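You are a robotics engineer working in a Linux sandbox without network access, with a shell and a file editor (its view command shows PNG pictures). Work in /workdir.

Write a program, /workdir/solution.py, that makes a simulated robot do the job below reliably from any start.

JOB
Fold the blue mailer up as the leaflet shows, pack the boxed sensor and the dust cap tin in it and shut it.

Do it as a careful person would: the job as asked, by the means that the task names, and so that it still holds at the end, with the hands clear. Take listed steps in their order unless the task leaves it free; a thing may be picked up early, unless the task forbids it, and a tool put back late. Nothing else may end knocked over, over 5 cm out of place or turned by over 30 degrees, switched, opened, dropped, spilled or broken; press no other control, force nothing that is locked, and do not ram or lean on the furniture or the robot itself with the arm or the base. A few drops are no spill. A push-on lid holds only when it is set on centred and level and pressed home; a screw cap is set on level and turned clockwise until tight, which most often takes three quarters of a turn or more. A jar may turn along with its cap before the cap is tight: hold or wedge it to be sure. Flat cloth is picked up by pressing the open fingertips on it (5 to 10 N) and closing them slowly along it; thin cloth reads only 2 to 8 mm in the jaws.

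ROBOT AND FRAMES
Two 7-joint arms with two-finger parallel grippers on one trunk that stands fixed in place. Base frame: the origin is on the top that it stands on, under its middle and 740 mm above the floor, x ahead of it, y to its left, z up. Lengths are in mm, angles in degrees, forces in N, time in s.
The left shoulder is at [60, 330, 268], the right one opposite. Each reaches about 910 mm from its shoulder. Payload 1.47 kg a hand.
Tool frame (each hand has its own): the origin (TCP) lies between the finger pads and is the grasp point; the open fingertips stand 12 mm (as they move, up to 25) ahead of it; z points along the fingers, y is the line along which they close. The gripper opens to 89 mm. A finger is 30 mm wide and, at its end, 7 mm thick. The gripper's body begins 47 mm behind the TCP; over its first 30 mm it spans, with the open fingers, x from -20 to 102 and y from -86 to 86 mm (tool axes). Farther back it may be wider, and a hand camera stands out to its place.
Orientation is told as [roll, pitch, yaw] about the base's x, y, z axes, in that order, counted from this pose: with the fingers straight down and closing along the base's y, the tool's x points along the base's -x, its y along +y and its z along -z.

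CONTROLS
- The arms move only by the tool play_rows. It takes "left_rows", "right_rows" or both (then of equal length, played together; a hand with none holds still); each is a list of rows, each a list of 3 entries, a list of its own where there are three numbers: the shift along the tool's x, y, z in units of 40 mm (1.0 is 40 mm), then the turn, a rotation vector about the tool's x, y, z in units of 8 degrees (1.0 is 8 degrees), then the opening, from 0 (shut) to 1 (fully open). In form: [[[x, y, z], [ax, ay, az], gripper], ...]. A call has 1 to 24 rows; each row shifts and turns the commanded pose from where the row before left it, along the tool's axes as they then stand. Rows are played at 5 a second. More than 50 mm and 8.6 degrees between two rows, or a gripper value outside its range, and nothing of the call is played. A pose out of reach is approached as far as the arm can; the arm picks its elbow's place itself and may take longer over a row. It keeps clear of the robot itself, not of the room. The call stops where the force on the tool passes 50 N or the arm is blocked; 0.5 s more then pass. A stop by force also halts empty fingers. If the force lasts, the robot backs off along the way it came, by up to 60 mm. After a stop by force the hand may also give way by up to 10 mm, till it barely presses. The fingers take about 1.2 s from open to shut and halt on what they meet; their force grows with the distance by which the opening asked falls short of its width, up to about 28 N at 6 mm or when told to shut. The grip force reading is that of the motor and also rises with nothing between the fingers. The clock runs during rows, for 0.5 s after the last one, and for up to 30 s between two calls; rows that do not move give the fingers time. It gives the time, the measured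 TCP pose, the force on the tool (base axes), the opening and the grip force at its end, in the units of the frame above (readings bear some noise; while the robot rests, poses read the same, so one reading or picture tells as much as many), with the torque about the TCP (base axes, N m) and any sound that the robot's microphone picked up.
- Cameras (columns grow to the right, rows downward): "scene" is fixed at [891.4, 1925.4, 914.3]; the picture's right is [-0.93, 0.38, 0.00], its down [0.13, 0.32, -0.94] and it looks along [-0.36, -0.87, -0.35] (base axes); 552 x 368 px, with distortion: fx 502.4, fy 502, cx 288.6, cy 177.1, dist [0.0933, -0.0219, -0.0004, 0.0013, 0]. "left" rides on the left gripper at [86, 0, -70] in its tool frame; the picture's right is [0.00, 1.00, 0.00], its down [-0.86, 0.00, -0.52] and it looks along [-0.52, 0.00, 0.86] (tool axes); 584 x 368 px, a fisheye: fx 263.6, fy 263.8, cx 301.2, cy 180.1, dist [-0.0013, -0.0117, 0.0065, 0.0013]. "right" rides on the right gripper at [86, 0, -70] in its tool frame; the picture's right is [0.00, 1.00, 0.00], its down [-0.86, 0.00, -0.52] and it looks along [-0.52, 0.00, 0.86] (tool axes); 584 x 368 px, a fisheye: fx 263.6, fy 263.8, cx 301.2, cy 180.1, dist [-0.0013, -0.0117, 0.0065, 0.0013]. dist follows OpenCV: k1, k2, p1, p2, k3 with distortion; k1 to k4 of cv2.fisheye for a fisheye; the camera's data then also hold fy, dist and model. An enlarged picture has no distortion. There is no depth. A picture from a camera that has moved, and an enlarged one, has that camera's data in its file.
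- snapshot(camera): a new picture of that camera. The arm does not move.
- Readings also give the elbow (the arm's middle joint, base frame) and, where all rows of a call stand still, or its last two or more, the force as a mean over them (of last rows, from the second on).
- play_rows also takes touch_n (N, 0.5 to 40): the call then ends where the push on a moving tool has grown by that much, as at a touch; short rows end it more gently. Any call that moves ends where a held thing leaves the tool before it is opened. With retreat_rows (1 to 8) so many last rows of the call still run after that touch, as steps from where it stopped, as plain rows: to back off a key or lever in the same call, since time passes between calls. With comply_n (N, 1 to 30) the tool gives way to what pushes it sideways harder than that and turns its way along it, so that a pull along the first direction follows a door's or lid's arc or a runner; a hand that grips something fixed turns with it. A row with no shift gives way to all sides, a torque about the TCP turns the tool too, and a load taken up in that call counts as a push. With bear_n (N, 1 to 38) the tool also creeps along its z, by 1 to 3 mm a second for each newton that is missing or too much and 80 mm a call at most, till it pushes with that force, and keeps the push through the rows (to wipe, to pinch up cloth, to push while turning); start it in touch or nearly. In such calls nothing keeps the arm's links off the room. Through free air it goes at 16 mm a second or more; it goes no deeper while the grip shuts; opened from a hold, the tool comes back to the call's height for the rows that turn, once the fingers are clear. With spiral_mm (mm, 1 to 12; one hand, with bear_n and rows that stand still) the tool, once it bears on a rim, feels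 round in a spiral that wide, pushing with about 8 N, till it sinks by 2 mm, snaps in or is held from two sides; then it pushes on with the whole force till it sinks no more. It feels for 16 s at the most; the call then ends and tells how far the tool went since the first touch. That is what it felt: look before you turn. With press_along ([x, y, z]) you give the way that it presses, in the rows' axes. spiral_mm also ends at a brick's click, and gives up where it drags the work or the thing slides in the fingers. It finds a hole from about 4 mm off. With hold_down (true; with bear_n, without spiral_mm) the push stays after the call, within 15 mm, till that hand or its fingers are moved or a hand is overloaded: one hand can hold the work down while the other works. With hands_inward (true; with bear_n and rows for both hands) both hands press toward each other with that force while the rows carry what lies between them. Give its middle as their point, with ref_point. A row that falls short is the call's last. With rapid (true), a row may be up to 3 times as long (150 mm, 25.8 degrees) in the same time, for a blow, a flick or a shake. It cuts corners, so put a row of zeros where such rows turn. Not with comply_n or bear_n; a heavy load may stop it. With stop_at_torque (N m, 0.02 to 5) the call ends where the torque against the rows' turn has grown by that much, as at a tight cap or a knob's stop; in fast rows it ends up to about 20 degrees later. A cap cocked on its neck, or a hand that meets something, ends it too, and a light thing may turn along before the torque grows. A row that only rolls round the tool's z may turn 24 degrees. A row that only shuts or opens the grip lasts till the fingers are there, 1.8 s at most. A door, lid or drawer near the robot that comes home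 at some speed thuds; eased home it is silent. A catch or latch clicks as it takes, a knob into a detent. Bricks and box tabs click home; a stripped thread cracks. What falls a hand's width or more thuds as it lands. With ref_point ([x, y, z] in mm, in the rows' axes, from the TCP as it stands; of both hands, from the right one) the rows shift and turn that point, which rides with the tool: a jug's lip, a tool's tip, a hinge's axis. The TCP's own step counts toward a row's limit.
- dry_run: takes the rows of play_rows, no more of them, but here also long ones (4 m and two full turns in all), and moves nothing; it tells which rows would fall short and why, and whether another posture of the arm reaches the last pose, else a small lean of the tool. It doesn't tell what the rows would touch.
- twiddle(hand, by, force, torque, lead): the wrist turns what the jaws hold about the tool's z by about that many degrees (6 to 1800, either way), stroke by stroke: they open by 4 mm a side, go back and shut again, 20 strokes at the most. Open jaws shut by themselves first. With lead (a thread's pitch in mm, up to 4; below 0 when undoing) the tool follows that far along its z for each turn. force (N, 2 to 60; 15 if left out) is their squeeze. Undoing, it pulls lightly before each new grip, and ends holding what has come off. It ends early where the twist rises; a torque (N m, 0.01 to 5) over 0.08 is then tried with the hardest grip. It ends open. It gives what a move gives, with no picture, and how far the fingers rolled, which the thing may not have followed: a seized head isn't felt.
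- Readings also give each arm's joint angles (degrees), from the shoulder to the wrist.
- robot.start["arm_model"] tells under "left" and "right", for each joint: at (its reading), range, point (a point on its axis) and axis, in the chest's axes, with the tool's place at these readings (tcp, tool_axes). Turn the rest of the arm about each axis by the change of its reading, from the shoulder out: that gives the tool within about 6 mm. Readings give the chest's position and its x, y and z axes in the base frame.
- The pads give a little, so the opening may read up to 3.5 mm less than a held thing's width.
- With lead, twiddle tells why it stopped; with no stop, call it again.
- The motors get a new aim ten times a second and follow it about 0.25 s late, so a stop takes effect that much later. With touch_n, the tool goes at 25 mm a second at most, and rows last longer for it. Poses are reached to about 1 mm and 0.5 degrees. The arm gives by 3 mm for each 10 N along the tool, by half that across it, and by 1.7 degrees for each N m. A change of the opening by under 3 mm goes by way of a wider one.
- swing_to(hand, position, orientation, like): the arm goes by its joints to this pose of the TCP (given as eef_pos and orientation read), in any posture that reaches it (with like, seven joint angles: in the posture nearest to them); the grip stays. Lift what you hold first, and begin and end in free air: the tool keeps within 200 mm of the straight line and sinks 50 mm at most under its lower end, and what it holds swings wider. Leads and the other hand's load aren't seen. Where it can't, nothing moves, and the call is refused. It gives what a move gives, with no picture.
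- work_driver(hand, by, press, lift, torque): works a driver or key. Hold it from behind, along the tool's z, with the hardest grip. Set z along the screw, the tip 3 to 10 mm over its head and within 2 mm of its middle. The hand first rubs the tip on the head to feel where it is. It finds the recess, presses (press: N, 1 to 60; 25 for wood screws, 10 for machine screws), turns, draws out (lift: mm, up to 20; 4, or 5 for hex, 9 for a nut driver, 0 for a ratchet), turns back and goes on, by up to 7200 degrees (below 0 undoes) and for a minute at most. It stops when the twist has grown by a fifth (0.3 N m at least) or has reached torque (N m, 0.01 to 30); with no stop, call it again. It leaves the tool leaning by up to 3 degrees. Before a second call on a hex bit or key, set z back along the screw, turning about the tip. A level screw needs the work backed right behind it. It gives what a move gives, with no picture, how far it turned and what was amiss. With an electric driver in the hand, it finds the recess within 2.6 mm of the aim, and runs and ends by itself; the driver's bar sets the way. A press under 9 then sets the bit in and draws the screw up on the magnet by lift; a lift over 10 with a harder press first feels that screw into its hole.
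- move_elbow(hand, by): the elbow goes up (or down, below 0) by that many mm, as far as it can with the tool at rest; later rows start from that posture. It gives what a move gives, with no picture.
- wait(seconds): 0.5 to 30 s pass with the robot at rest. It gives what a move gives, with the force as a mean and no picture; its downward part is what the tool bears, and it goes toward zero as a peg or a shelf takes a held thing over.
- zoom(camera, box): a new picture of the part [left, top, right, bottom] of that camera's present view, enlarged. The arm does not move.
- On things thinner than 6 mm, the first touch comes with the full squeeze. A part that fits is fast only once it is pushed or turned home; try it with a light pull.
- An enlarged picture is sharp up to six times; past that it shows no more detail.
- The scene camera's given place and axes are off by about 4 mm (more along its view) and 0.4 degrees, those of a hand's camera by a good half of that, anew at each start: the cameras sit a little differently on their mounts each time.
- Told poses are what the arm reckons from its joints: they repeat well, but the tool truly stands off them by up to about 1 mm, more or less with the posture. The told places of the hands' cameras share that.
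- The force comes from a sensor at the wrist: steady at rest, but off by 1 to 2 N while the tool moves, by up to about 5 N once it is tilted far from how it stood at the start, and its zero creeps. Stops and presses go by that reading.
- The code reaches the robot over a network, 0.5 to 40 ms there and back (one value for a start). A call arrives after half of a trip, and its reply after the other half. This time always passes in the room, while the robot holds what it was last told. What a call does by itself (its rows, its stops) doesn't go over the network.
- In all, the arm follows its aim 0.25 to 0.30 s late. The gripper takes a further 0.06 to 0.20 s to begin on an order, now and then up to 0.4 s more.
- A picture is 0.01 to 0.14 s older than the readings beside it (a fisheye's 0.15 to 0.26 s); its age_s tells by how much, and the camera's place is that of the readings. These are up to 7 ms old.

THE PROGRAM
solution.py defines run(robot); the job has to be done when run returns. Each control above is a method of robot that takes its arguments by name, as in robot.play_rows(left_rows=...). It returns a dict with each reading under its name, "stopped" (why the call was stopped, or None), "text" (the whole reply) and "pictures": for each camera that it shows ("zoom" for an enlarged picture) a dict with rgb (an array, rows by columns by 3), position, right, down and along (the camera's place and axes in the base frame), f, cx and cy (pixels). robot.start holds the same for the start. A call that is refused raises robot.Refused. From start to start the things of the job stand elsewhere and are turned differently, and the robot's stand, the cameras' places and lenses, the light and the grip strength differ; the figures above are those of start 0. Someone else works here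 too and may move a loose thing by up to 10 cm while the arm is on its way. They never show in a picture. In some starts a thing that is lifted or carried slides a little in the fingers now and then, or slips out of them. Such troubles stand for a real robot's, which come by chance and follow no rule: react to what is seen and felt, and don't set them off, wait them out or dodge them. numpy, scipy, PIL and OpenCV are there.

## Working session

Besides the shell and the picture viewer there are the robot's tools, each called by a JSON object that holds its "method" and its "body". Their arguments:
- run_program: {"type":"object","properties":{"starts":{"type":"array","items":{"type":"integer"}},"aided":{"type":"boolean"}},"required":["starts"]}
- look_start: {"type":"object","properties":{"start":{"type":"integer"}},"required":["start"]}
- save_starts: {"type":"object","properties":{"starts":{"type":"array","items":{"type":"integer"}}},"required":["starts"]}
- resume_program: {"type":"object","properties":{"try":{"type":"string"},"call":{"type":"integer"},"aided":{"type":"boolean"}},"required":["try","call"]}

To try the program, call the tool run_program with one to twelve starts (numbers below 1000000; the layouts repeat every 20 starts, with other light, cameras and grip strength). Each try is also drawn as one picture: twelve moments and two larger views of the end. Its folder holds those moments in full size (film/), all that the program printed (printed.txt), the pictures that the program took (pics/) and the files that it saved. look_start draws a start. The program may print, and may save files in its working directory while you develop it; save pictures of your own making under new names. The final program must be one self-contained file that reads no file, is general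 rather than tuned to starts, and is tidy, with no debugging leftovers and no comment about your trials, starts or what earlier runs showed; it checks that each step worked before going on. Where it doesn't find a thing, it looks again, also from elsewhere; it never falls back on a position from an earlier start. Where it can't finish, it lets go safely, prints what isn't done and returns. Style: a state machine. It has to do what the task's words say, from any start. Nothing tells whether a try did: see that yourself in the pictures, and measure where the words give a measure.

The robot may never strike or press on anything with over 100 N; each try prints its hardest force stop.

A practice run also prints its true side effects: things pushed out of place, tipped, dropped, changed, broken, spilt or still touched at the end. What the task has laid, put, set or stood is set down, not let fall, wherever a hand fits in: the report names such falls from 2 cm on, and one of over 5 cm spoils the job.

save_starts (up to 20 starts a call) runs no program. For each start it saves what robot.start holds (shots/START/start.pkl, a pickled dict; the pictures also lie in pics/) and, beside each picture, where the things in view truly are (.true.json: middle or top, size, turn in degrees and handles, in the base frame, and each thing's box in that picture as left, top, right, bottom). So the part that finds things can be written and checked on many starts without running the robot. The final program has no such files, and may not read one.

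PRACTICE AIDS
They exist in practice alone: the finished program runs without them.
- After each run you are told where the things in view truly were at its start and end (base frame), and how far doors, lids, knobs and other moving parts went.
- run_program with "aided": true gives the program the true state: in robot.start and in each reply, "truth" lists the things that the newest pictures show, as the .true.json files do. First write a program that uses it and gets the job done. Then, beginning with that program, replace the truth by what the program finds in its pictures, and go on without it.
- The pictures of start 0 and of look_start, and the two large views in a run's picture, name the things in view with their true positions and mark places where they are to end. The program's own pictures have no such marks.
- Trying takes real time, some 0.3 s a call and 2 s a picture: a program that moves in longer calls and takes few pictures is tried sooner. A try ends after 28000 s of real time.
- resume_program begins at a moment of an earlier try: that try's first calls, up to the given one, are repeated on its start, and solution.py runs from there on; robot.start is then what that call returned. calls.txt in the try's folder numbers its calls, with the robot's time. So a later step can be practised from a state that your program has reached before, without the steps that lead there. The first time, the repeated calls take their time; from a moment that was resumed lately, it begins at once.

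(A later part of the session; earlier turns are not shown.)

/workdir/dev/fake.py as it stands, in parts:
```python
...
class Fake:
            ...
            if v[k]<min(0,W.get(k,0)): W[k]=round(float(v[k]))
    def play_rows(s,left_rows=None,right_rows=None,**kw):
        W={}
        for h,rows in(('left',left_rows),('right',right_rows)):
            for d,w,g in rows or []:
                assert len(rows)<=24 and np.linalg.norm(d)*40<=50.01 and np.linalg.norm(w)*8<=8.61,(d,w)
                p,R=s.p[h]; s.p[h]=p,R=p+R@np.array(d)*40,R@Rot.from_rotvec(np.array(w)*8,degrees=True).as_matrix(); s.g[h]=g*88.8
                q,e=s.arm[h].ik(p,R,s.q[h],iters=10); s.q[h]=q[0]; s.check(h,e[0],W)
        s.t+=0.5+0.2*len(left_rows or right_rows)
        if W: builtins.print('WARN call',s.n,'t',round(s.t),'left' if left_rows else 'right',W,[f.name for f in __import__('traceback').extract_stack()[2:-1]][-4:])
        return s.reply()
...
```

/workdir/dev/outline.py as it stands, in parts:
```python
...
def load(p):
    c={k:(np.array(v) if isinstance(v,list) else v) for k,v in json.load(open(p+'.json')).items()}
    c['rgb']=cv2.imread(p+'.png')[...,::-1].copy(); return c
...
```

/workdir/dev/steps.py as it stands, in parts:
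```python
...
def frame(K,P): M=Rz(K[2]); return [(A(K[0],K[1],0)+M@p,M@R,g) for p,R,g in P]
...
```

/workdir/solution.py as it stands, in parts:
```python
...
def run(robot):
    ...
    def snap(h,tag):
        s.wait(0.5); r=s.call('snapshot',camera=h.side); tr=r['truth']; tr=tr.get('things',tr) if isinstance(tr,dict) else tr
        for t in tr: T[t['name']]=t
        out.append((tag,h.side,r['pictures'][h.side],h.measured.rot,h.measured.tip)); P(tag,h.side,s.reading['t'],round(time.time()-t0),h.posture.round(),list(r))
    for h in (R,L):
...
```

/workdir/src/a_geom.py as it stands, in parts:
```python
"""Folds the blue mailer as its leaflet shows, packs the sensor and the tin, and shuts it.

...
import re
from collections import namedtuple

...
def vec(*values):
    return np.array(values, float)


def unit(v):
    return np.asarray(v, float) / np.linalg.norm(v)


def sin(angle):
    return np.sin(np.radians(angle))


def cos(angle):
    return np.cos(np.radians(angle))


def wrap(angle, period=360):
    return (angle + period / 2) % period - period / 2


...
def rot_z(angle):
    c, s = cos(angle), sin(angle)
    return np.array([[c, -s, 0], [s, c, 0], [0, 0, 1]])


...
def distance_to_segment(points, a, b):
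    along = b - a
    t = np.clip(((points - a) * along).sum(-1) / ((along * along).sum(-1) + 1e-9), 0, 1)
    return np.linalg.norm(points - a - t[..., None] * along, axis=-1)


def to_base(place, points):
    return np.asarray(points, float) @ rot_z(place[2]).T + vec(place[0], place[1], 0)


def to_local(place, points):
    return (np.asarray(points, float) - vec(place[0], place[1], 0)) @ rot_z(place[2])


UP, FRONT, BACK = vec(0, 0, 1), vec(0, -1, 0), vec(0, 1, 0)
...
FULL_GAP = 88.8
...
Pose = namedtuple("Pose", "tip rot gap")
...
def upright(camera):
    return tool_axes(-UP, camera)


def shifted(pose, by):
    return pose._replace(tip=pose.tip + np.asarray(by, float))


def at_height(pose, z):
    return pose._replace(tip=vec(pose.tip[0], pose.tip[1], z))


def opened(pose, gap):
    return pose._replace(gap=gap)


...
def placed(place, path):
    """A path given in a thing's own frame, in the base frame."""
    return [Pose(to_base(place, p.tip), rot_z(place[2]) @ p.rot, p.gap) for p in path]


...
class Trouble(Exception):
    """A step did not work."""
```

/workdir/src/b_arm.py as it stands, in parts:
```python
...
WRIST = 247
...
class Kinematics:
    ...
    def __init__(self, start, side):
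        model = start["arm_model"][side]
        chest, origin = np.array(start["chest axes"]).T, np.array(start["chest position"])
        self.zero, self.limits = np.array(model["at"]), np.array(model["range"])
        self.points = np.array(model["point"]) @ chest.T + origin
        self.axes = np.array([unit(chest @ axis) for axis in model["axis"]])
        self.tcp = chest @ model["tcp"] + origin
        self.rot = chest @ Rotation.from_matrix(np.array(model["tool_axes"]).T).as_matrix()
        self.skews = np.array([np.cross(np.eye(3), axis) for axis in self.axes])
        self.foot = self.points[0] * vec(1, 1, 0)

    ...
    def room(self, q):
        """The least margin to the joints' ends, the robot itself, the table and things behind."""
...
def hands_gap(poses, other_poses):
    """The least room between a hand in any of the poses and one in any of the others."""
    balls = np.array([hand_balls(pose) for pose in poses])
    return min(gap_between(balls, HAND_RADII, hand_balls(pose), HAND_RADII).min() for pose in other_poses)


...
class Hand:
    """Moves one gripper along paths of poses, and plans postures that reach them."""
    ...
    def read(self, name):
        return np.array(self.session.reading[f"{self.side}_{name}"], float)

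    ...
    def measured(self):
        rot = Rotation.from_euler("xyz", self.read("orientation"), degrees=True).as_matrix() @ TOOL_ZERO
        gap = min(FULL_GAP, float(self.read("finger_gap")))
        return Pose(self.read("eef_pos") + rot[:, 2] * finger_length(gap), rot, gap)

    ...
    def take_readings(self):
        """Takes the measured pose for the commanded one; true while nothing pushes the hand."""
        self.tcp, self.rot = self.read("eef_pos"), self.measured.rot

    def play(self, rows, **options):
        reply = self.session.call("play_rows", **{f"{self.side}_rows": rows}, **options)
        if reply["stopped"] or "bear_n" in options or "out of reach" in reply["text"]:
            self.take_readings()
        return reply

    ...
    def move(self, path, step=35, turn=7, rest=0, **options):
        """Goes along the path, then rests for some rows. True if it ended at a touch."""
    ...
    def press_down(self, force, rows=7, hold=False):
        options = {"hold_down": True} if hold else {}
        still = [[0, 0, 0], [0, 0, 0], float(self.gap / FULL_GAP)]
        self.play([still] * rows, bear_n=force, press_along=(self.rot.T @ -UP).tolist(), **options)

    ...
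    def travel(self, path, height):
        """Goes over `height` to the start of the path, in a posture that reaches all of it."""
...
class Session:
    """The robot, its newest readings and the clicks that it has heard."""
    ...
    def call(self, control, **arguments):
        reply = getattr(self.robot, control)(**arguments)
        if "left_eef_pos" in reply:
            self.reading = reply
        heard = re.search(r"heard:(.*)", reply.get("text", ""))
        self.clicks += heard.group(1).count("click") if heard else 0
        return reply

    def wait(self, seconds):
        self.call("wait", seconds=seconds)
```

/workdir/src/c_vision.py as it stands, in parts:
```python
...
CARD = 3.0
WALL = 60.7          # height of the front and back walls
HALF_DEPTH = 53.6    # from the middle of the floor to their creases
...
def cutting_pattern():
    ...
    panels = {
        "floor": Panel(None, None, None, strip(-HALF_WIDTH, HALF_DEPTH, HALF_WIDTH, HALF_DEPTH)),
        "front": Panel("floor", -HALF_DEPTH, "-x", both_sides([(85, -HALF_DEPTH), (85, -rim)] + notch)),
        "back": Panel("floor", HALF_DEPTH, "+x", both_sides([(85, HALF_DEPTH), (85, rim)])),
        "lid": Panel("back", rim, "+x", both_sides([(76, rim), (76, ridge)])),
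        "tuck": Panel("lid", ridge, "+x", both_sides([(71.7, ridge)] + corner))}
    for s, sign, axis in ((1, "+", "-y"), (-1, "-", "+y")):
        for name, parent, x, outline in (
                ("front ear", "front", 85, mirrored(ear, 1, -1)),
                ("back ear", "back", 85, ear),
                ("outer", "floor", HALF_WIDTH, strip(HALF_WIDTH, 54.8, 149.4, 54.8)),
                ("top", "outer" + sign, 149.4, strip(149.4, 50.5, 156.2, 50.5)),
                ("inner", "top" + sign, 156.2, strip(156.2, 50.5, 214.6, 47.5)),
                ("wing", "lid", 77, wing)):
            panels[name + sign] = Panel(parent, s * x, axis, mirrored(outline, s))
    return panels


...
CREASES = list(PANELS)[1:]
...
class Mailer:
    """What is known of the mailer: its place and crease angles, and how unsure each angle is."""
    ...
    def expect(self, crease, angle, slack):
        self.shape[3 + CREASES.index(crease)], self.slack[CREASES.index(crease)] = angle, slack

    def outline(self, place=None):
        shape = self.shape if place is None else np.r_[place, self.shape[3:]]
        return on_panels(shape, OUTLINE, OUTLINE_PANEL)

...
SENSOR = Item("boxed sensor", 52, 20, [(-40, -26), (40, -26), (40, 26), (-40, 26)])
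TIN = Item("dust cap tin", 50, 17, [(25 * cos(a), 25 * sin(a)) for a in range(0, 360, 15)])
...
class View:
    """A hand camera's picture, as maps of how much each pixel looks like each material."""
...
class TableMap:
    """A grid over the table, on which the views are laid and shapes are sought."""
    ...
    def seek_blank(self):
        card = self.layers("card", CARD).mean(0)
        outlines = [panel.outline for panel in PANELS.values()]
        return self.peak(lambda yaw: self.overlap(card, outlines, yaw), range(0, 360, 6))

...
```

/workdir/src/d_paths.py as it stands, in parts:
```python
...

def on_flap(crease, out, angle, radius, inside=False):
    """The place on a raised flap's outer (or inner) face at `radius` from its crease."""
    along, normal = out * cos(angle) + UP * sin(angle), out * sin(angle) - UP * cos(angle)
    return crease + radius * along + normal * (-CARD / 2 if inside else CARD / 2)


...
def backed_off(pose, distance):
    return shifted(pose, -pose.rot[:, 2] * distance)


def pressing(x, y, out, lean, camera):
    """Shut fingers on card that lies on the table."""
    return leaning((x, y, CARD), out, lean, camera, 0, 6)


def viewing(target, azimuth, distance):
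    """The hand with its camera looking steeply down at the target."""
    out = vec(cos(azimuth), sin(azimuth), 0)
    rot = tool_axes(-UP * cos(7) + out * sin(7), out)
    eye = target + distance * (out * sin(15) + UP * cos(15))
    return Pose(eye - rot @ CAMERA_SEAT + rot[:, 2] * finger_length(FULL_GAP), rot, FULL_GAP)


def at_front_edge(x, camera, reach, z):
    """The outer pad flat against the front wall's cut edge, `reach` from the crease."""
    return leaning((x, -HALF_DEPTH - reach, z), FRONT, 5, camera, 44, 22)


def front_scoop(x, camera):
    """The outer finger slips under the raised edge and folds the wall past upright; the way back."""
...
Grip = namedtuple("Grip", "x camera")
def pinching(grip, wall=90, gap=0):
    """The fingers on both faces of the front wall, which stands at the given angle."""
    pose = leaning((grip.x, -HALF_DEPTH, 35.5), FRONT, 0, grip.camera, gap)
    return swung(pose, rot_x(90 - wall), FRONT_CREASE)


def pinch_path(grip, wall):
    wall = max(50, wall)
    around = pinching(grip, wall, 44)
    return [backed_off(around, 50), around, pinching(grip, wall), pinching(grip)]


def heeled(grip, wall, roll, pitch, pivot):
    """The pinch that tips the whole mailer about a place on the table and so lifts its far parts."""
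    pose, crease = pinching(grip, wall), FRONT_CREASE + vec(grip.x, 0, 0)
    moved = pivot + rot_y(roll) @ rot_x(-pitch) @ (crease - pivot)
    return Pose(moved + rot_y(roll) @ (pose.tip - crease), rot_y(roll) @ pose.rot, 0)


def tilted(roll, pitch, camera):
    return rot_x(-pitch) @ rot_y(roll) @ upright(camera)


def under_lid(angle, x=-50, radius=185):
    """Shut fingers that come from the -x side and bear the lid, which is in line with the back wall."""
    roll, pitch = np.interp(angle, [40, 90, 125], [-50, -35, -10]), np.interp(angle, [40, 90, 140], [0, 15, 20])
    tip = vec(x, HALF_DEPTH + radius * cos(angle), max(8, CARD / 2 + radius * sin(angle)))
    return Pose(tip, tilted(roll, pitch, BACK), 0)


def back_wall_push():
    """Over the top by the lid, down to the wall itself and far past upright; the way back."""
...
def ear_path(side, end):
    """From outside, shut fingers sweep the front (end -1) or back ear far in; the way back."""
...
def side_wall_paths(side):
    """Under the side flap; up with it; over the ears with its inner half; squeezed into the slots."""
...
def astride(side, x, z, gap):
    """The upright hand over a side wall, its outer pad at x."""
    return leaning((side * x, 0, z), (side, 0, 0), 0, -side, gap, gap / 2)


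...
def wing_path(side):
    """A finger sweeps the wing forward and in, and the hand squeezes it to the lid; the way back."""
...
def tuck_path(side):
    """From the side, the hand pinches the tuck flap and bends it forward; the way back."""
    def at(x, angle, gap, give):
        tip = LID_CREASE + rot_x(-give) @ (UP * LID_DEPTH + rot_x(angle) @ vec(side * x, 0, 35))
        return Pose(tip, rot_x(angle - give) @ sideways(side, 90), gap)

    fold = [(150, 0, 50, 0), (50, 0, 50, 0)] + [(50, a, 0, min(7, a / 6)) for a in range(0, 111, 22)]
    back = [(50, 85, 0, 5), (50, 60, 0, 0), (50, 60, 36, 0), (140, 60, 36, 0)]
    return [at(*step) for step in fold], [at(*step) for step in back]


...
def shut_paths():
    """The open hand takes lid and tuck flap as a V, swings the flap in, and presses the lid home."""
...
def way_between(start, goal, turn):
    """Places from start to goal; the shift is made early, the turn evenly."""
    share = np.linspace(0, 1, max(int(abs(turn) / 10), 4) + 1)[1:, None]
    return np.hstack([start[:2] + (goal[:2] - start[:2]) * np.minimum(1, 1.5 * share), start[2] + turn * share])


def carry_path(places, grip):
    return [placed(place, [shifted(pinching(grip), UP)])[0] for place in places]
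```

```bash
cd /workdir/src && python3 - <<'E'
s=open('d_paths.py').read()
s=s.replace('''def on_flap(crease, out, angle, radius, inside=False):
    """The place on a raised flap's outer (or inner) face at `radius` from its crease."""''','''def on_flap(crease, out, angle, radius):
    """The place on a raised flap's outer face at `radius` from its crease."""''').replace("normal * (-CARD / 2 if inside else CARD / 2)","normal * CARD / 2")
open('d_paths.py','w').write(s)
E
cat > e_job.py <<'E'
# ---------------------------------------------------------------- the job

# Where the mailer is worked on, which hand holds its front wall there, and how.
Station = namedtuple("Station", "place holder grip")
WALL_STATION = Station(vec(275, 110, 185), "left", Grip(-40, -1))
SIDE_STATIONS = {-1: Station(vec(260, 30, 110), "left", Grip(55, 1)),
                 1: Station(vec(260, -30, 70), "right", Grip(-55, -1))}
LID_STATIONS = {1: Station(vec(270, -80, 60), "right", Grip(0, -1)),
                -1: Station(vec(270, 80, 120), "left", Grip(0, 1))}
PARKING = vec(275, -325)
SENSOR_SPOT, TIN_SPOT = vec(-37, 0), vec(29, 1)
GOOD_SCORE, FAIR_SCORE = 15, 2

Hold = namedtuple("Hold", "hand grip place")


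class Workbench:
    """Both hands, what they know of the things, and the skills that several steps share."""

    def __init__(self, robot):
        self.session = Session(robot)
        self.left, self.right = self.hands = Hand(self.session, "left"), Hand(self.session, "right")
        self.left.other, self.right.other = self.right, self.left
        self.mailer = self.table = self.hold = None
        self.items = {}
        self.views = []

    # ---- moving

    @property
    def clear_height(self):
        return 350 if self.mailer is None else max(130, self.mailer.outline()[:, 2].max() + 80)

    def is_holding(self, hand):
        return self.hold is not None and self.hold.hand is hand

    def stand_back(self, hand, path=()):
        """Takes the hand out to its side, clear of the path, where its camera overlooks the table."""
        for x, y in ((290, 480), (160, 630)):
            rest = Pose(vec(x, y * hand.sign, 340), upright((cos(20), sin(20) * hand.sign, 0)), FULL_GAP)
            if all(np.hypot(*(pose.tip - pose.rot[:, 2] * back - rest.tip)[:2]) > 260
                   for pose in path for back in (0, WRIST)):
                break
        if np.linalg.norm(hand.pose.tip - rest.tip) > 10:
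            hand.travel([rest], self.clear_height)

    def go(self, hand, path):
        """Brings the hand to the start of the path; the other one makes room unless it holds."""
        if not self.is_holding(hand.other):
            self.stand_back(hand.other, path)
        hand.travel(path, self.clear_height)

    def withdraw(self):
        """Opens the hands a little and draws them back and up, wherever they are."""
        self.hold = None
        for hand in self.hands:
            hand.take_readings()
            if hand.pose.tip[2] > self.clear_height - 10:
                continue
            away = unit((hand.pose.tip - hand.rot[:, 2] * 100 - to_base(self.mailer.place, (0, 30, 0))) * (1, 1, 0))
            try:
                hand.grip(min(FULL_GAP, hand.measured.gap + 16) if hand.measured.gap > 1.5 else 0)
                out = backed_off(hand.pose, 45)
                hand.move([out, shifted(out, away * 50 + UP * 40)])
            except Trouble:
                continue

    # ---- looking

    def snap(self, hands=None):
        self.session.wait(0.5)
        self.views = [View(hand, self.session.call("snapshot", camera=hand.side)["pictures"][hand.side])
                      for hand in hands or self.hands]
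        return self.views

    def look(self, moved=8, tolerance=2.0):
        """Fits the mailer to both cameras' present views. False if they don't pin it down."""
        views = self.snap()
        for spread in (moved, 30, 70):
            fit = fit_mailer(views, self.mailer.shape, np.r_[spread, spread, spread / 3, self.mailer.slack])
            if fit.agreement > 0.7:
                self.mailer.shape = fit.shape
                return fit.doubt[:2].max() < tolerance
        return False

    def viewpoints(self, hand, azimuths, distance):
        """Poses within reach from which the hand's camera sees the mailer, one for each azimuth."""
        middle = to_base(self.mailer.place, (0, 25, 0))
        for azimuth in azimuths:
            for aside in (0, 100, 200):
                pose = viewing(middle + vec(0, aside * hand.sign, 0), azimuth, distance)
                if hand.plan([pose], hand.other.posture).score > 8:
                    yield pose
                    break

    def free_hand(self):
        if self.hold:
            return self.hold.hand.other
        return min(self.hands, key=lambda hand: np.hypot(*(hand.pose.tip - self.mailer.place)[:2]))

    def inspect(self, moved=8, hand=None):
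        """Looks at the mailer from close above its front, or else from other sides."""
        hand, front = hand or self.free_hand(), self.mailer.place[2] - 90
        if not self.is_holding(hand.other):
            self.stand_back(hand.other)
        for pose in self.viewpoints(hand, front + vec(0, 45, -45, 90, -90), self.clear_height + 100):
            self.go(hand, [pose])
            if self.look(moved):
                return
        raise Trouble("the mailer is not seen as it should be")

    def locate(self, moved=8):
        if not self.look(moved, tolerance=0.6):
            self.inspect(moved)

    def overlooks(self):
        """Views of the whole table, each pair from another place."""
        for x, y in ((330, 260), (260, 170), (300, 420)):
            free = [hand for hand in self.hands if not self.is_holding(hand)]
            for hand in sorted(free, key=lambda hand: -hand.sign * hand.pose.tip[1], reverse=True):
                hand.travel([Pose(vec(x, y * hand.sign, 360), upright((1, 0, 0)), FULL_GAP)], 350)
            yield TableMap(self.snap())

    def spot_item(self, item, table):
        place, score = table.seek_item(item)
        if score > 0.45:
            self.items[item.name] = place
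        return score > 0.45

    def seek_item(self, item):
        if not (self.spot_item(item, TableMap(self.views))
                or any(self.spot_item(item, table) for table in self.overlooks())):
            raise Trouble(f"the {item.name} is nowhere to be seen")

    def refine_item(self, item, view):
        """Measures the item in a close view. False if it is not about where it was thought."""
        guess = self.items[item.name]
        on_card = np.linalg.norm(self.mailer.outline()[:, :2] - guess[:2], axis=1).min() < 15 or self.is_inside(item)
        place, share = fit_item(view, item, guess, CARD if on_card else 0)
        if share > 0.5:
            self.items[item.name] = place
        return share > 0.5

    def in_mailer(self, item):
        """The item's place in the mailer's frame."""
        place = self.items[item.name]
        return np.r_[to_local(self.mailer.place, (*place[:2], 0))[:2], place[2] - self.mailer.place[2]]

    def is_inside(self, item):
        return (abs(self.in_mailer(item)[:2]) < vec(65, 40)).all()

    # ---- holding the mailer by its front wall

    def pinch(self, hand, grip, places):
        """Pinches the front wall in a posture that can carry the mailer through the places."""
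        for _ in range(3):
            path = self.mailer.path(pinch_path(grip, self.mailer["front"]))
            self.go(hand, [shifted(path[0], UP * 30)] + path + carry_path(places, grip))
            before = self.mailer.place
            self.look(4)
            if np.linalg.norm(self.mailer.place - before) < 12:
                break
        path = self.mailer.path(pinch_path(grip, self.mailer["front"]))
        hand.move(path[:2])
        hand.move(path[2:3], rest=3)
        self.hold = Hold(hand, grip, self.mailer.place)
        if not 1.2 < hand.measured.gap < 6:
            raise Trouble("the front wall is not between the fingers")
        hand.move(path[3:])
        self.mailer.expect("front", 90, 2)

    def carry(self, places):
        """Slides the pinched mailer through the places. False if it did not keep up with the hand."""
        hand, grip, _ = self.hold
        hand.move(carry_path(places, grip), step=25, turn=5)
        self.hold = Hold(hand, grip, places[-1])
        self.move_hold([pinching(grip)])
        self.mailer.shape[:3] = places[-1]
        held = hand.measured.gap > 1.2
        if not held:
            self.mailer.expect("front", 75, 20)
        self.locate(3 if held else 70)
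        return held and (abs(self.mailer.place - places[-1]) < vec(6, 6, 3)).all()

    def move_hold(self, path, **options):
        self.hold.hand.move(placed(self.hold.place, path), **options)

    def let_go(self, spring_back=3):
        if self.hold:
            hand, ahead = self.hold.hand, rot_z(self.hold.place[2]) @ FRONT
            hand.grip(24, rest=1)
            hand.move([shifted(hand.pose, UP * 38), shifted(hand.pose, UP * 48 + ahead * 50)])
            self.hold = None
            self.mailer.expect("front", 90 - spring_back, 4 + spring_back / 3)

    def carry_score(self, hand, grip, places):
        return hand.plan(self.mailer.path(pinch_path(grip, self.mailer["front"])) + carry_path(places, grip)).score

    def next_leg(self, station):
        """The hand, grip and places of the next carry toward the station, and whether it is the last."""
        start, holder = self.mailer.place, getattr(self, station.holder)
        short = wrap(station.place[2] - start[2])
        ways = [way_between(start, station.place, turn) for turn in (short, short - np.copysign(360, short))]
        for way in ways:
            if self.carry_score(holder, station.grip, way) > FAIR_SCORE:
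                return holder, station.grip, way, True
        parts = [way[:max(1, int(len(way) * share))] for share in (1, 0.75, 0.5, 0.25) for way in ways]
        for part in parts:
            score, hand, grip = max(((self.carry_score(hand, Grip(x, camera), part), hand, Grip(x, camera))
                                     for hand in self.hands for x in (-45, 45) for camera in (1, -1)),
                                    key=lambda option: option[0])
            if score > FAIR_SCORE:
                return hand, grip, part, False
        raise Trouble("neither hand can carry the mailer from where it is")

    def bring_to(self, station):
        """Ends with the mailer held at the station. Gives the hand that is free to work."""
        holder = getattr(self, station.holder)
        if self.hold and self.hold[:2] == (holder, station.grip):
            return holder.other
        for _ in range(5):
            if self.hold:
                self.let_go(self.front_spring_back)
            self.locate()
            hand, grip, places, last = self.next_leg(station)
            self.pinch(hand, grip, places)
            if self.carry(places) and last:
                return holder.other
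        raise Trouble("the mailer does not get to its place")

    # ---- moving the items

    def pick_path(self, item, rot):
        place, low = self.items[item.name], 5.5 + 16 * np.hypot(*rot[:2, 2])
        return [Pose(vec(place[0], place[1], z), rot, gap) for z, gap in
                ((110, 78), (32, 78), (low, 78), (low, item.width - 12))]

    def finger_room(self, item, pose):
        other = TIN if item is SENSOR else SENSOR
        rim = to_base(self.items[other.name], [(x, y, 0) for x, y in other.outline])
        pads = [at_height(pose, 0).tip + pose.rot[:, 1] * s * 46 + pose.rot[:, 0] * t * 12 for s in (1, -1) for t in (1, -1)]
        return min(distance_to_segment(np.array(pads), a, b).min() for a, b in zip(rim, np.roll(rim, 1, 0)))

    def transfer_path(self, item, turn, goal):
        """Picks the item, turns it by `turn`, carries it over the goal's ways and sets it down."""
        rot, ways, height, floor = goal
        pick = self.pick_path(item, rot_z(-turn) @ rot)
        low, shut = pick[-1].tip[2], pick[-1].gap
        over = [Pose(vec(x, y, low + height), rot, shut) for x, y in ways]
        down = at_height(over[-1], low + floor - 0.3)
        return pick + [at_height(pick[-1], low + height)] + over + [down, opened(down, item.width + 6)]

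    def plan_transfer(self, item, hands, goals):
        """The hand, turn and goal that suit best. The fingers close across the item's width."""
        options = []
        for hand in hands:
            for goal in goals:
                along = np.degrees(np.arctan2(goal[0][1, 0], goal[0][0, 0])) - self.items[item.name][2]
                for turn in sorted(wrap(along + np.arange(0, 360, 45 if item is TIN else 180)), key=abs):
                    path = self.transfer_path(item, turn, goal)
                    score = min(hand.plan(path).score, 2 * (self.finger_room(item, path[2]) - 8))
                    options.append((score, hand, turn, goal))
                    if score > GOOD_SCORE:
                        return options[-1]
        return max(options, key=lambda option: option[0])

    def pick(self, item, hands, goals):
        """Lifts the item. Gives the hand that has it, and the goal that it can reach."""
        for _ in range(4):
            score, hand, turn, goal = self.plan_transfer(item, hands, goals)
            if score < 0:
                raise Trouble(f"the {item.name} is out of reach")
            self.go(hand, self.transfer_path(item, turn, goal))
            before = self.items[item.name]
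            if not self.refine_item(item, self.snap([hand])[0]):
                self.seek_item(item)
                continue
            change = self.items[item.name] - before
            if np.linalg.norm(change) > 25:
                continue
            path = self.transfer_path(item, turn - change[2], goal)
            hand.move(path[:2])
            if hand.move(path[2:3], step=5, touch_n=12) and hand.measured.tip[2] > 13:
                hand.move(path[:1])
                continue
            hand.move(path[3:4], rest=2)
            hand.move(path[4:5], step=25)
            if self.has_item(hand, item):
                return hand, goal, path[5:]
            hand.move(path[:1])
        raise Trouble(f"the {item.name} could not be picked up")

    def has_item(self, hand, item):
        return abs(hand.measured.gap - item.width) < 6

    def set_down(self, hand, item, above, down, free):
        """False if the item was lost on the way."""
        if not self.has_item(hand, item):
            return False
        hand.move([above, shifted(down, UP * 12)], step=25)
        hand.move([down], step=5, rest=1)
        held = self.has_item(hand, item)
        hand.move([free], rest=2)
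        hand.move([at_height(free, 110)])
        return held


class Job(Workbench):
    """The steps of the job. Each one checks its own result and raises Trouble if it is not right."""

    front_spring_back = 40

    def survey(self):
        for table in self.overlooks():
            place, score = table.seek_blank()
            if score > 0.4:
                break
        else:
            raise Trouble("the blank is nowhere to be seen")
        self.table, self.mailer, views = table, Mailer(place), list(table.views)
        for hand in (self.right, self.left):
            self.stand_back(hand.other)
            for azimuths in ((-70, -40, -100), (70, 40, 100)):
                for pose in islice(self.viewpoints(hand, azimuths, 380), 1):
                    self.go(hand, [pose])
                    views += self.snap([hand])
        fit = fit_mailer(views, self.mailer.shape, np.r_[10, 10, 5, self.mailer.slack], self.hands)
        if fit.agreement < 0.8:
            raise Trouble("the views of the blank disagree")
        self.mailer.shape = fit.shape
        self.views = views
        for item in (SENSOR, TIN):
            self.seek_item(item)

    def parking_spots(self, item):
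        """Bare places on the table beside the work, nearest to the right hand's best reach first."""
        cells, bare = self.table.cells, self.table.bare()
        for own in (SENSOR, TIN):
            bare |= np.linalg.norm(cells - self.first_seen[own.name][:2], axis=-1) < 56
        inland = cv2.distanceTransform(bare.astype(np.uint8), cv2.DIST_L2, 3) * TableMap.CELL > 34
        other = self.items[(TIN if item is SENSOR else SENSOR).name]
        spots = cells[inland & self.is_aside(cells) & (np.linalg.norm(cells - other[:2], axis=-1) > 90)]
        return spots[np.argsort(np.linalg.norm(spots - PARKING - vec(0, 45), axis=1))]

    def is_aside(self, places):
        x, y = places[..., 0], places[..., 1]
        return (y < -278 - np.maximum(0, x - 295)) & (np.hypot(x - self.right.arm.foot[0], y - self.right.arm.foot[1]) > 215)

    def clear_table(self):
        """Sets the sensor and the tin aside, so that the blank has room."""
        self.first_seen = getattr(self, "first_seen", dict(self.items))
        for item in sorted((SENSOR, TIN), key=lambda item: np.hypot(*(self.items[item.name][:2] - PARKING))):
            if self.is_aside(self.items[item.name]):
                continue
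            spots = self.parking_spots(item)
            if not len(spots):
                raise Trouble(f"there is no room to set the {item.name} aside")
            goals = [(upright((cos(a), sin(a), 0)), [spots[0]], 32, 0) for a in (0, 180)]
            hand, _, path = self.pick(item, (self.right, self.left), goals)
            hand.move(path[:-2], step=30)
            self.set_down(hand, item, *path[-3:])
            self.items[item.name] = np.r_[spots[0], 0]
            if not self.refine_item(item, self.snap([hand])[0]):
                self.seek_item(item)
            if np.hypot(*(self.items[item.name][:2] - spots[0])) > 15:
                raise Trouble(f"the {item.name} did not get to its place")

    def plan_front_lift(self):
        """Which hand lifts the front wall and where, and how the other one holds the floor down."""
        best = (-99,)
        for lifter, x, camera in product(self.hands, (30, -30), (-1, 1)):
            path = self.mailer.path([at_front_edge(x, camera, 67, 60), at_front_edge(x, camera, 67, 0),
                                     at_front_edge(x, camera, 50, 36)] + front_scoop(x, camera)[0])
            plan = lifter.plan(path)
            for azimuth, holder_camera in product((155, 25, 120, 60, 90), (-1, 1)):
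                if plan.score <= max(best[0], FAIR_SCORE):
                    break
                press = pressing(x, 27, (cos(azimuth), sin(azimuth), 0), 40, holder_camera)
                hold = self.mailer.path([backed_off(press, 110), press])
                score = min(plan.score, hands_gap(path, hold) + 20)
                if score > best[0]:
                    score = min(score, lifter.other.plan(hold, plan.postures[::4]).score)
                if score > best[0]:
                    best = (score, lifter, x, camera, press)
            if best[0] > GOOD_SCORE:
                break
        return best

    def raise_front(self):
        """One hand holds the floor down; the other lifts the front wall by its edge and creases it."""
        self.locate()
        score, *choice = self.plan_front_lift()
        if score < FAIR_SCORE:
            raise Trouble("the front wall is out of reach")
        lifter, x, camera, press = choice
        holder, (scoop, back) = lifter.other, front_scoop(x, camera)
        self.go(holder, self.mailer.path([backed_off(press, 110), press]))
        self.expect_unmoved()
        holder.move(self.mailer.path([backed_off(press, 110), shifted(press, UP * 4)]))
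        holder.press_down(33, hold=True)
        lifter.travel(self.mailer.path([at_front_edge(x, camera, 110, 90), at_front_edge(x, camera, 67, 0)] + scoop),
                      self.clear_height)
        self.look(4)
        for force in (16, 20, 24):
            if self.mailer["front"] > 7:
                break
            self.lift_front_edge(lifter, x, camera, force)
            lifter.move(self.mailer.path([shifted(scoop[0], UP * 40)]))
            self.mailer.expect("front", 10, 10)
            self.look(4)
        if self.mailer["front"] <= 7:
            raise Trouble("the front wall's edge does not come up")
        lifter.move(self.mailer.path(scoop[:2]), rest=1)
        lifter.move(self.mailer.path(scoop[2:]), step=12, rest=2)
        lifter.move(self.mailer.path(back))
        holder.move([shifted(holder.pose, UP * 15), shifted(backed_off(holder.pose, 120), UP * 50)])
        self.mailer.expect("front", 48, 15)
        self.locate()
        if self.mailer["front"] < 32:
            raise Trouble("the front wall did not take its crease")

    def expect_unmoved(self):
        before = self.mailer.place
        self.look(4)
        if np.linalg.norm(self.mailer.place - before) > 25:
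            raise Trouble("the mailer has been moved")

    def lift_front_edge(self, hand, x, camera, force):
        """Presses a pad against the cut edge and lifts the wall by friction."""
        ahead = rot_z(self.mailer.place[2]) @ FRONT
        above, down, edge = self.mailer.path([at_front_edge(x, camera, reach, z)
                                              for reach, z in ((67, 8), (67, -0.3), (WALL, -0.3))])
        hand.move([above])
        hand.move([down], step=5, rest=2)
        depth, felt, idle = 0, 0, hand.read("force") @ ahead
        for attempt in range(4):
            depth += 0.55 * (force - felt) + (1.5 if attempt and felt < 1.5 else 0)
            hand.move([shifted(edge, -ahead * depth)], step=5, rest=2)
            felt = hand.read("force") @ ahead - idle
            if abs(felt - force) < 0.15 * force + 0.7 or depth > 22:
                break
        give = (hand.measured.tip - hand.pose.tip) @ ahead
        hand.move(self.mailer.path([at_front_edge(x, camera, WALL * cos(a) - depth + give * (1 - cos(a)),
                                                  (WALL - 0.4 * give) * sin(a) + min(2, a / 4) - 0.3)
                                    for a in range(5, 36, 5)]), step=8, rest=2)
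        hand.move([shifted(hand.pose, ahead * 30)], step=10)

    def set_front(self):
        """Bends the front wall far past upright and keeps it there, so that it stays up."""
        self.bring_to(WALL_STATION)
        grip = self.hold.grip
        self.move_hold([pinching(grip, a) for a in range(97, 147, 7)])
        self.session.wait(11)
        self.move_hold([pinching(grip, a) for a in range(139, 89, -7)])
        self.front_spring_back = 5
        if self.hold.hand.measured.gap < 1.2:
            raise Trouble("the front wall slipped out of the fingers")

    def raise_back(self):
        """The holder tips the blank so that a finger gets under the lid, which levers the back wall up."""
        lever = self.bring_to(WALL_STATION)
        holder, grip, _ = self.hold
        rise, push, back = back_wall_push()
        angle = max(0, self.mailer["back"] - 15)
        entry = [under_lid(angle, -150), under_lid(angle)]
        self.go(lever, self.mailer.path(entry + [under_lid(20)] + rise + push))
        tipping = [heeled(grip, 80, 17 * t, 11 * t, vec(60, 271, 0)) for t in (0, 0.3, 0.6, 1)]
        if not angle:
            self.move_hold(tipping)
        lever.move(self.mailer.path(entry[1:]), rest=1)
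        self.move_hold(tipping[2::-1] if not angle else tipping[:1])
        holder.grip(24, rest=0)
        self.hold = None
        floor = Pose(vec(0, 0, 8), upright((-1, 0, 0)), 0)
        holder.move(self.mailer.path([Pose(vec(grip.x, -66, 72), floor.rot, 24), shifted(floor, (-10, -15, 64)), floor]))
        holder.press_down(33, hold=True)
        for crease, guess, slack in (("front", 84, 6), ("back", max(angle, 4), 4), ("lid", 0, 3)):
            self.mailer.expect(crease, guess, slack)
        self.look()
        lever.move(self.mailer.path([under_lid(a) for a in range(10, 71, 10) if a > angle]), step=25, rest=2)
        lever.move(self.mailer.path([under_lid(a) for a in (55, 40, 28)]))
        self.mailer.expect("back", 35, 10)
        flap = pressing(185, -5, (1, 0, 0), 12, 1)
        holder.move(self.mailer.path([at_height(floor, 25), Pose(vec(90, -5, 25), tilted(8, 0, (-0.5, 1, 0)), 0),
                                      shifted(flap, UP * 15), shifted(flap, UP * 5)]))
        holder.press_down(33, hold=True)
        self.look()
        if self.mailer["back"] < 20:
            raise Trouble("the back wall did not come up")
        lever.move(self.mailer.path(rise), step=30)
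        for seconds in (12, 25):
            lever.move(self.mailer.path(push), step=15)
            self.session.wait(seconds)
            lever.move(self.mailer.path(back[:-1]), step=30, rest=3)
            self.mailer.expect("back", 85, 6)
            self.look()
            if self.mailer["back"] > 80:
                break
            lever.move(self.mailer.path(back[-2::-1]), step=30)
        else:
            lever.move(self.mailer.path(back[:-1]), step=30)
        lever.move(self.mailer.path(back[-1:] + [shifted(back[-1], (-120, 120, 60))]))
        holder.move([shifted(holder.pose, UP * 15), at_height(holder.pose, 130)])
        holder.move([shifted(holder.pose, rot_z(self.mailer.place[2]) @ vec(-80, -110, 0))])
        if self.mailer["back"] < 74:
            raise Trouble("the back wall does not stay up")

    def fold_ears(self, side):
        hand, sign = self.bring_to(SIDE_STATIONS[side]), "+-"[side < 0]
        paths = {"back ear" + sign: ear_path(side, 1), "front ear" + sign: ear_path(side, -1)}
        todo = [ear for ear in paths if self.mailer[ear] < 70]
        whole = [pose for ear in todo for part in paths[ear] for pose in part]
        self.go(hand, self.mailer.path(whole + sum(side_wall_paths(side), [])))
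        for ear in todo:
            fold, back = map(self.mailer.path, paths[ear])
            hand.move(fold[:2])
            hand.move(fold[2:], step=15)
            self.session.wait(4)
            hand.move(back, step=25)
            self.mailer.expect(ear, 90, 15)
        self.look(3)
        if min(self.mailer[ear] for ear in paths) < 60:
            raise Trouble("an ear still stands out")

    def roll_side(self, side):
        """Raises a side wall, rolls its inner half over the ears and presses its tabs into the floor."""
        hand, sign = self.bring_to(SIDE_STATIONS[side]), "+-"[side < 0]
        entry, rise, roll, squeeze = map(self.mailer.path, side_wall_paths(side))
        if np.linalg.norm(hand.pose.tip - entry[0].tip) > 130:
            self.go(hand, entry + rise + roll + squeeze)
        hand.move(entry[:2])
        grip, other_flat = self.hold.grip, self.mailer["outer" + "-+"[side < 0]] < 45
        roll_by, pivot = (7, 216) if other_flat else (6, 90)
        self.move_hold([heeled(grip, 90, -side * roll_by, 0, vec(-side * pivot, 0, 0))])
        hand.move(entry[2:])
        self.move_hold([pinching(grip)])
        clicks = self.session.clicks
        hand.move(rise, step=20)
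        hand.move(roll, step=10)
        for crease, slack in (("outer", 5), ("top", 3), ("inner", 3)):
            self.mailer.expect(crease + sign, 90, slack)
        for ear in ("front ear", "back ear"):
            self.mailer.expect(ear + sign, 90, 0)
        for force in (15, 22, 28):
            for pose in squeeze:
                hand.move([pose], rest=2)
            hand.grip(36, rest=1)
            hand.move([at_height(hand.pose, 80)])
            top = self.mailer.path([astride(side, 85, 80, 0)])[0]
            hand.move([top], rest=2)
            hand.move([at_height(top, 68)])
            hand.press_down(force, rows=8)
            hand.move([at_height(top, 90)])
            hand.take_readings()
            if self.session.clicks - clicks >= 2:
                break
            hand.move([at_height(roll[-1], 90), roll[-1]], step=20)
        else:
            raise Trouble("the side wall's tabs do not click home")
        hand.move([at_height(top, 130)])
        self.look(3)

    def pack(self, item, spot, rot):
        """Sets the item down on the mailer's floor. Gives the hand that did it."""
        self.let_go()
        self.locate()

        def goal():
            side = np.sign(self.in_mailer(item)[0])
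            ways = to_base(self.mailer.place, [(side * 170, -35, 0), (*spot, 0)])[:, :2]
            return rot_z(self.mailer.place[2]) @ rot, ways, 76, CARD

        hand, _, path = self.pick(item, (self.right, self.left), [goal()])
        hand.move(path[:1], step=30)
        before = self.mailer.place
        self.look(4)
        path = placed(self.mailer.place, [Pose(to_local(before, p.tip), rot_z(-before[2]) @ p.rot, p.gap) for p in path])
        if self.has_item(hand, item):
            hand.move(path[:-2], step=30)
        if self.set_down(hand, item, *path[-3:]):
            self.items[item.name] = np.r_[path[-1].tip[:2], self.mailer.place[2] + 90]
        return hand

    def look_inside(self, hand, item):
        """Measures the item from above the open mailer; raises Trouble if it is not in there."""
        pose = self.mailer.path([Pose(vec(self.in_mailer(item)[0] * self.is_inside(item), 25, 150), tilted(0, -8, FRONT), 78)])[0]
        pose = shifted(pose, rot_z(self.mailer.place[2]) @ vec(0, -25, 0))
        hand.move([pose]) if np.linalg.norm(hand.pose.tip - pose.tip) < 120 else self.go(hand, [pose])
        self.look(4)
        view = self.views[self.hands.index(hand)]
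        if not self.refine_item(item, view):
            self.seek_item(item)
            self.refine_item(item, view)
        if not self.is_inside(item):
            raise Trouble(f"the {item.name} is not in the mailer")

    def pack_sensor(self):
        """The sensor is set down where the fingers fit beside it, and then pushed toward the -x wall."""
        rot = tilted(0, -8, FRONT)
        hand = self.free_hand() if self.is_inside(SENSOR) else self.pack(SENSOR, (-17, 0), rot)
        for _ in range(3):
            self.look_inside(hand, SENSOR)
            x = self.in_mailer(SENSOR)[0]
            if x < SENSOR_SPOT[0] + 4:
                return
            start, end = x + 43, SENSOR_SPOT[0] + 39
            path = self.mailer.path([Pose(vec(x, 0, z), rot, 0) for x, z in
                                     ((start, 100), (start, 11), (end, 11), (end + 8, 11), (end + 8, 100))])
            hand.move(path[:1], rest=2)
            hand.move(path[1:2])
            hand.move(path[2:3], step=8)
            hand.move(path[3:])
            self.items[SENSOR.name] = np.r_[to_base(self.mailer.place, (*SENSOR_SPOT, 0))[:2], self.items[SENSOR.name][2]]
        raise Trouble("the boxed sensor does not slide to its place")

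    def pack_tin(self):
        if not self.is_inside(TIN):
            self.look_inside(self.pack(TIN, TIN_SPOT, upright((1, -1, 0))), TIN)

    def fold_wing(self, side):
        hand, wing = self.bring_to(LID_STATIONS[side]), "wing" + "+-"[side < 0]
        fold, back = map(self.mailer.path, wing_path(side))
        if np.linalg.norm(hand.pose.tip - fold[0].tip) > 130:
            self.go(hand, fold + back)
        hand.move(fold[:2])
        hand.move(fold[2:-1], step=12)
        hand.move(fold[-1:], rest=3)
        self.session.wait(3)
        hand.move(back, step=20)
        self.mailer.expect(wing, 93, 10)
        self.mailer.expect("back", 90, 3)
        self.look(3)
        if self.mailer[wing] < 70:
            raise Trouble("a wing of the lid still stands out")

    def fold_tuck(self):
        hand = self.bring_to(LID_STATIONS[-1])
        fold, back = map(self.mailer.path, tuck_path(-1))
        self.go(hand, fold + back + self.mailer.path(sum(wing_path(-1), [])))
        hand.move(fold[:2])
        hand.move(fold[2:3], rest=2)
        if hand.measured.gap < 1.2:
            raise Trouble("the tuck flap is not between the fingers")
        hand.move(fold[3:], rest=4)
        hand.move(back)
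        self.mailer.expect("tuck", 55, 10)
        self.mailer.expect("lid", 0, 5)

    def shut(self):
        hand = self.hold.hand if self.hold else self.left
        self.stand_back(hand.other)
        self.let_go()
        catch, swing, home = shut_paths()
        self.go(hand, self.mailer.path([at_height(catch[0], self.clear_height)] + catch + swing + home))
        self.locate(4)
        hand.move(self.mailer.path([at_height(catch[0], self.clear_height)] + catch[:2]))
        hand.move(self.mailer.path(catch[2:] + swing + home), step=10)
        self.session.wait(12)
        hand.move([shifted(hand.pose, UP * 10)], step=3)
        hand.move([shifted(hand.pose, UP * 120)])
        for crease, angle, slack in (("lid", 88, 8), ("tuck", 90, 0), ("wing+", 90, 0), ("wing-", 90, 0)):
            self.mailer.expect(crease, angle, slack)
        self.stand_back(hand)
        self.look()
        if self.mailer["lid"] < 84:
            raise Trouble("the lid does not stay shut")


# Each state: the step that does it, that step's arguments, and the state that follows.
STATES = {
    "find the things": (Job.survey, (), "make room"),
    "make room": (Job.clear_table, (), "raise the front wall"),
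    "raise the front wall": (Job.raise_front, (), "set the front wall"),
    "set the front wall": (Job.set_front, (), "raise the back wall"),
    "raise the back wall": (Job.raise_back, (), "fold the left ears"),
    "fold the left ears": (Job.fold_ears, (-1,), "lock the left wall"),
    "lock the left wall": (Job.roll_side, (-1,), "fold the right ears"),
    "fold the right ears": (Job.fold_ears, (1,), "lock the right wall"),
    "lock the right wall": (Job.roll_side, (1,), "pack the sensor"),
    "pack the sensor": (Job.pack_sensor, (), "pack the tin"),
    "pack the tin": (Job.pack_tin, (), "fold the right wing"),
    "fold the right wing": (Job.fold_wing, (1,), "fold the tuck flap"),
    "fold the tuck flap": (Job.fold_tuck, (), "fold the left wing"),
    "fold the left wing": (Job.fold_wing, (-1,), "shut the lid"),
    "shut the lid": (Job.shut, (), None),
}
TRIES = 3


def work(job, state):
    failures = 0
    while state:
        step, arguments, following = STATES[state]
        try:
            step(job, *arguments)
            state, failures = following, 0
        except (Trouble, job.session.robot.Refused) as trouble:
            failures += 1
            print(f"Could not {state}: {trouble}.")
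            job.withdraw()
            if failures == TRIES:
                print("Not done: " + ", ".join(list(STATES)[list(STATES).index(state):]) + ".")
                return
    print("The mailer is folded, packed and shut.")


def run(robot):
    work(Job(robot), "find the things")
E
sed -i 's/^from collections import namedtuple/from collections import namedtuple\nfrom itertools import islice, product/' a_geom.py
cat > z_dev.py <<'E'


# ======== dev hooks
import builtins,pickle,time,traceback,os,copy
np.set_printoptions(precision=1,suppress=True,linewidth=250)
_log=open('log.txt','w'); _T0=time.time(); D={'calls':0,'truth':{},'fresh':[],'looks':0,'job':None}
def print(*a): builtins.print(*a,file=_log,flush=True)
TN={'front':'front wall','back':'back wall','lid':'lid','tuck':'tuck flap'}
for _s,_n in(('-','left'),('+','right')):
    TN.update({'front ear'+_s:_n+' front ear','back ear'+_s:_n+' back ear','outer'+_s:_n+' outer wall','top'+_s:_n+' wall top','inner'+_s:_n+' inner wall','wing'+_s:_n+' lid wing'})
def _short(c): return ''.join(w[0] for w in c.split())+(c[-1] if c[-1] in'+-' else '')
_call=Session.call
def call(s,control,**kw):
    D['calls']+=1
    try: r=_call(s,control,**kw)
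    except s.robot.Refused as e:
        print('    refused',control,str(e)[:100],kw.get('hand'),np.round(kw.get('position',[0])),np.round(kw.get('like',[0]))); raise
    if 'truth' in r and control=='snapshot':
        tr=r['truth']; tr=tr.get('things',tr) if isinstance(tr,dict) else tr
        for t in tr: n=t['name'].replace('blue mailer ',''); D['truth'][n]=t; D['fresh'].append(n)
    where=lambda:'/'.join(f.name for f in traceback.extract_stack()[:-2] if f.name not in('call','play','move','run','work','<module>','step'))[-60:]
    if r.get('stopped') and not('touch_n' in kw): print('    STOP',r['t'],r['stopped'][:90],where())
    if 'out of reach' in r.get('text',''): print('    REACH',r['t'],where())
    m=re.search(r'heard:(.*)',r.get('text',''))
    if m: print('    heard',r['t'],m.group(1)[:60])
    if control=='play_rows':
        h='left' if 'left_rows' in kw else 'right'; F=np.array(r[h+'_force'])
        if VERBOSE or (np.linalg.norm(F)>24 and 'bear_n' not in kw): print(f"    {h[0]} t{r['t']} F{F.round()} gap{r[h+'_finger_gap']}",where())
    return r
Session.call=call
_snap=Workbench.snap
def snap(s,hands=None): D['fresh']=[]; return _snap(s,hands)
Workbench.snap=snap
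def tplace(n): t=D['truth'][n]; return vec(*t['centre'][:2],t['yaw'])
_fit=fit_mailer
def fit_mailer(views,shape,spread,hands=()):
    f=_fit(views,shape,spread,hands); D['looks']+=1; j=D['job']; T=D['truth']; fr=D['fresh']
    e=''
    if 'blue mailer' in fr or 'inside' in fr:
        if 'blue mailer' in fr:
            p=tplace('blue mailer'); e=f"err{np.r_[to_local(p,(*f.shape[:2],0))[:2],wrap(f.shape[2]-p[2])]}"+(f" tilt{T['blue mailer']['tilt']}" if T['blue mailer'].get('tilt') else '')
    ang=' '.join(f"{_short(c)}{a:.0f}/{T[TN[c]]['now']:.0f}" if TN[c] in fr else f"{_short(c)}{a:.0f}" for c,a in zip(CREASES,f.shape[3:]) if abs(a)>2 or TN[c] in fr and abs(T[TN[c]]['now'])>2)
    print(f"  L{D['looks']} t{j.session.reading['t']:.0f} {f.shape[:3].round()} {e} ag{f.agreement:.2f} d{f.doubt[:2].max():.1f} {ang}")
    pickle.dump(([(v.hand.side,v.picture,v.tool,v.hand.mount_error) for v in views],shape,spread,f.shape,{n:T[n] for n in fr}),open(f"look{D['looks']}.pkl",'wb'))
    return f
_fi=fit_item
def fit_item(view,item,guess,foot=0.0):
    p,sh=_fi(view,item,guess,foot); t=D['truth'].get(item.name) if item.name in D['fresh'] else None
    print(f"  item {item.name} {p.round()} share{sh:.2f}",f"err{(p-tplace(item.name))[:2]} z{t['centre'][2]} tilt{t['tilt']}" if t else '',f"in box {to_local(D['job'].mailer.place,(*p[:2],0))[:2]}" if foot else ''); return p,sh
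def _wrap_state(name,fn):
    def step(job,*a):
        print(f"== {name} call{D['calls']} t{job.session.reading['t']} real{time.time()-_T0:.0f}")
        if not FAKE:
            s=job.session; keep=s.robot; s.robot=None; v=job.views; job.views=[]; rd=s.reading; s.reading={k:x for k,x in rd.items() if k not in('pictures','truth')}
            pickle.dump((job,name),open(f"state{D['calls']}.pkl",'wb')) if 0 else save_state(job,name); s.robot=keep; job.views=v; s.reading=rd
        if name==STOP_AT: raise SystemExit
        return fn(job,*a)
    return step
class _P(pickle.Pickler):
    def persistent_id(s,o): return o.__name__ if isinstance(o,type) and globals().get(o.__name__) is o and o.__module__==__name__ else None
class _U(pickle.Unpickler):
    def persistent_load(s,n): return globals()[n]
def save_state(job,name):
    with open(f"state{D['calls']}.pkl",'wb') as f: _P(f).dump((job,name))
for _n,(_f,_a,_x) in list(STATES.items()): STATES[_n]=(_wrap_state(_n,_f),_a,_x)
def run(robot):
    if 'arm_model' in robot.start and not RESUME: job,state=Job(robot),'find the things'
    else:
        job,state=_U(open(f'/workdir/runs/{RESUME[0]}/state{RESUME[1]}.pkl','rb')).load(); job.session.robot=robot; D['calls']=RESUME[1]
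    D['job']=job
    try: work(job,state)
    except SystemExit: pass
    except Exception: print(traceback.format_exc())
    print('end t',job.session.reading['t'],'real',round(time.time()-_T0))
E
cat > mk.sh <<'E'
#!/bin/bash
# usage: mk.sh [final | 'python settings']
cd /workdir/src
if [ "$1" = final ]; then cat a_geom.py b_arm.py c_vision.py d_paths.py e_job.py > ../solution.py
else (cat a_geom.py b_arm.py c_vision.py d_paths.py e_job.py; echo "VERBOSE=0; FAKE=0; RESUME=None; STOP_AT=None; ${1:-pass}"; cat z_dev.py) > ../solution.py; fi
python3 -m py_compile ../solution.py
E
chmod +x mk.sh; ./mk.sh; cat ../runs/032_start13/calls.txt | cut -c1-150 | head -30
```

```text
1 3.8 s swing_to
2 4.5 s play_rows
3 5.6 s wait
4 5.6 s snapshot
5 9.3 s swing_to
6 10.4 s wait
7 10.4 s snapshot
8 11.7 s swing_to
9 13.0 s swing_to
10 14.2 s swing_to
11 15.5 s swing_to
12 16.8 s swing_to
13 19.0 s swing_to
14 19.7 s play_rows
15 21.6 s swing_to
16 22.6 s wait
17 22.6 s snapshot
18 25.8 s swing_to
19 26.8 s wait
20 26.9 s snapshot
21 30.1 s swing_to
22 30.9 s play_rows
```

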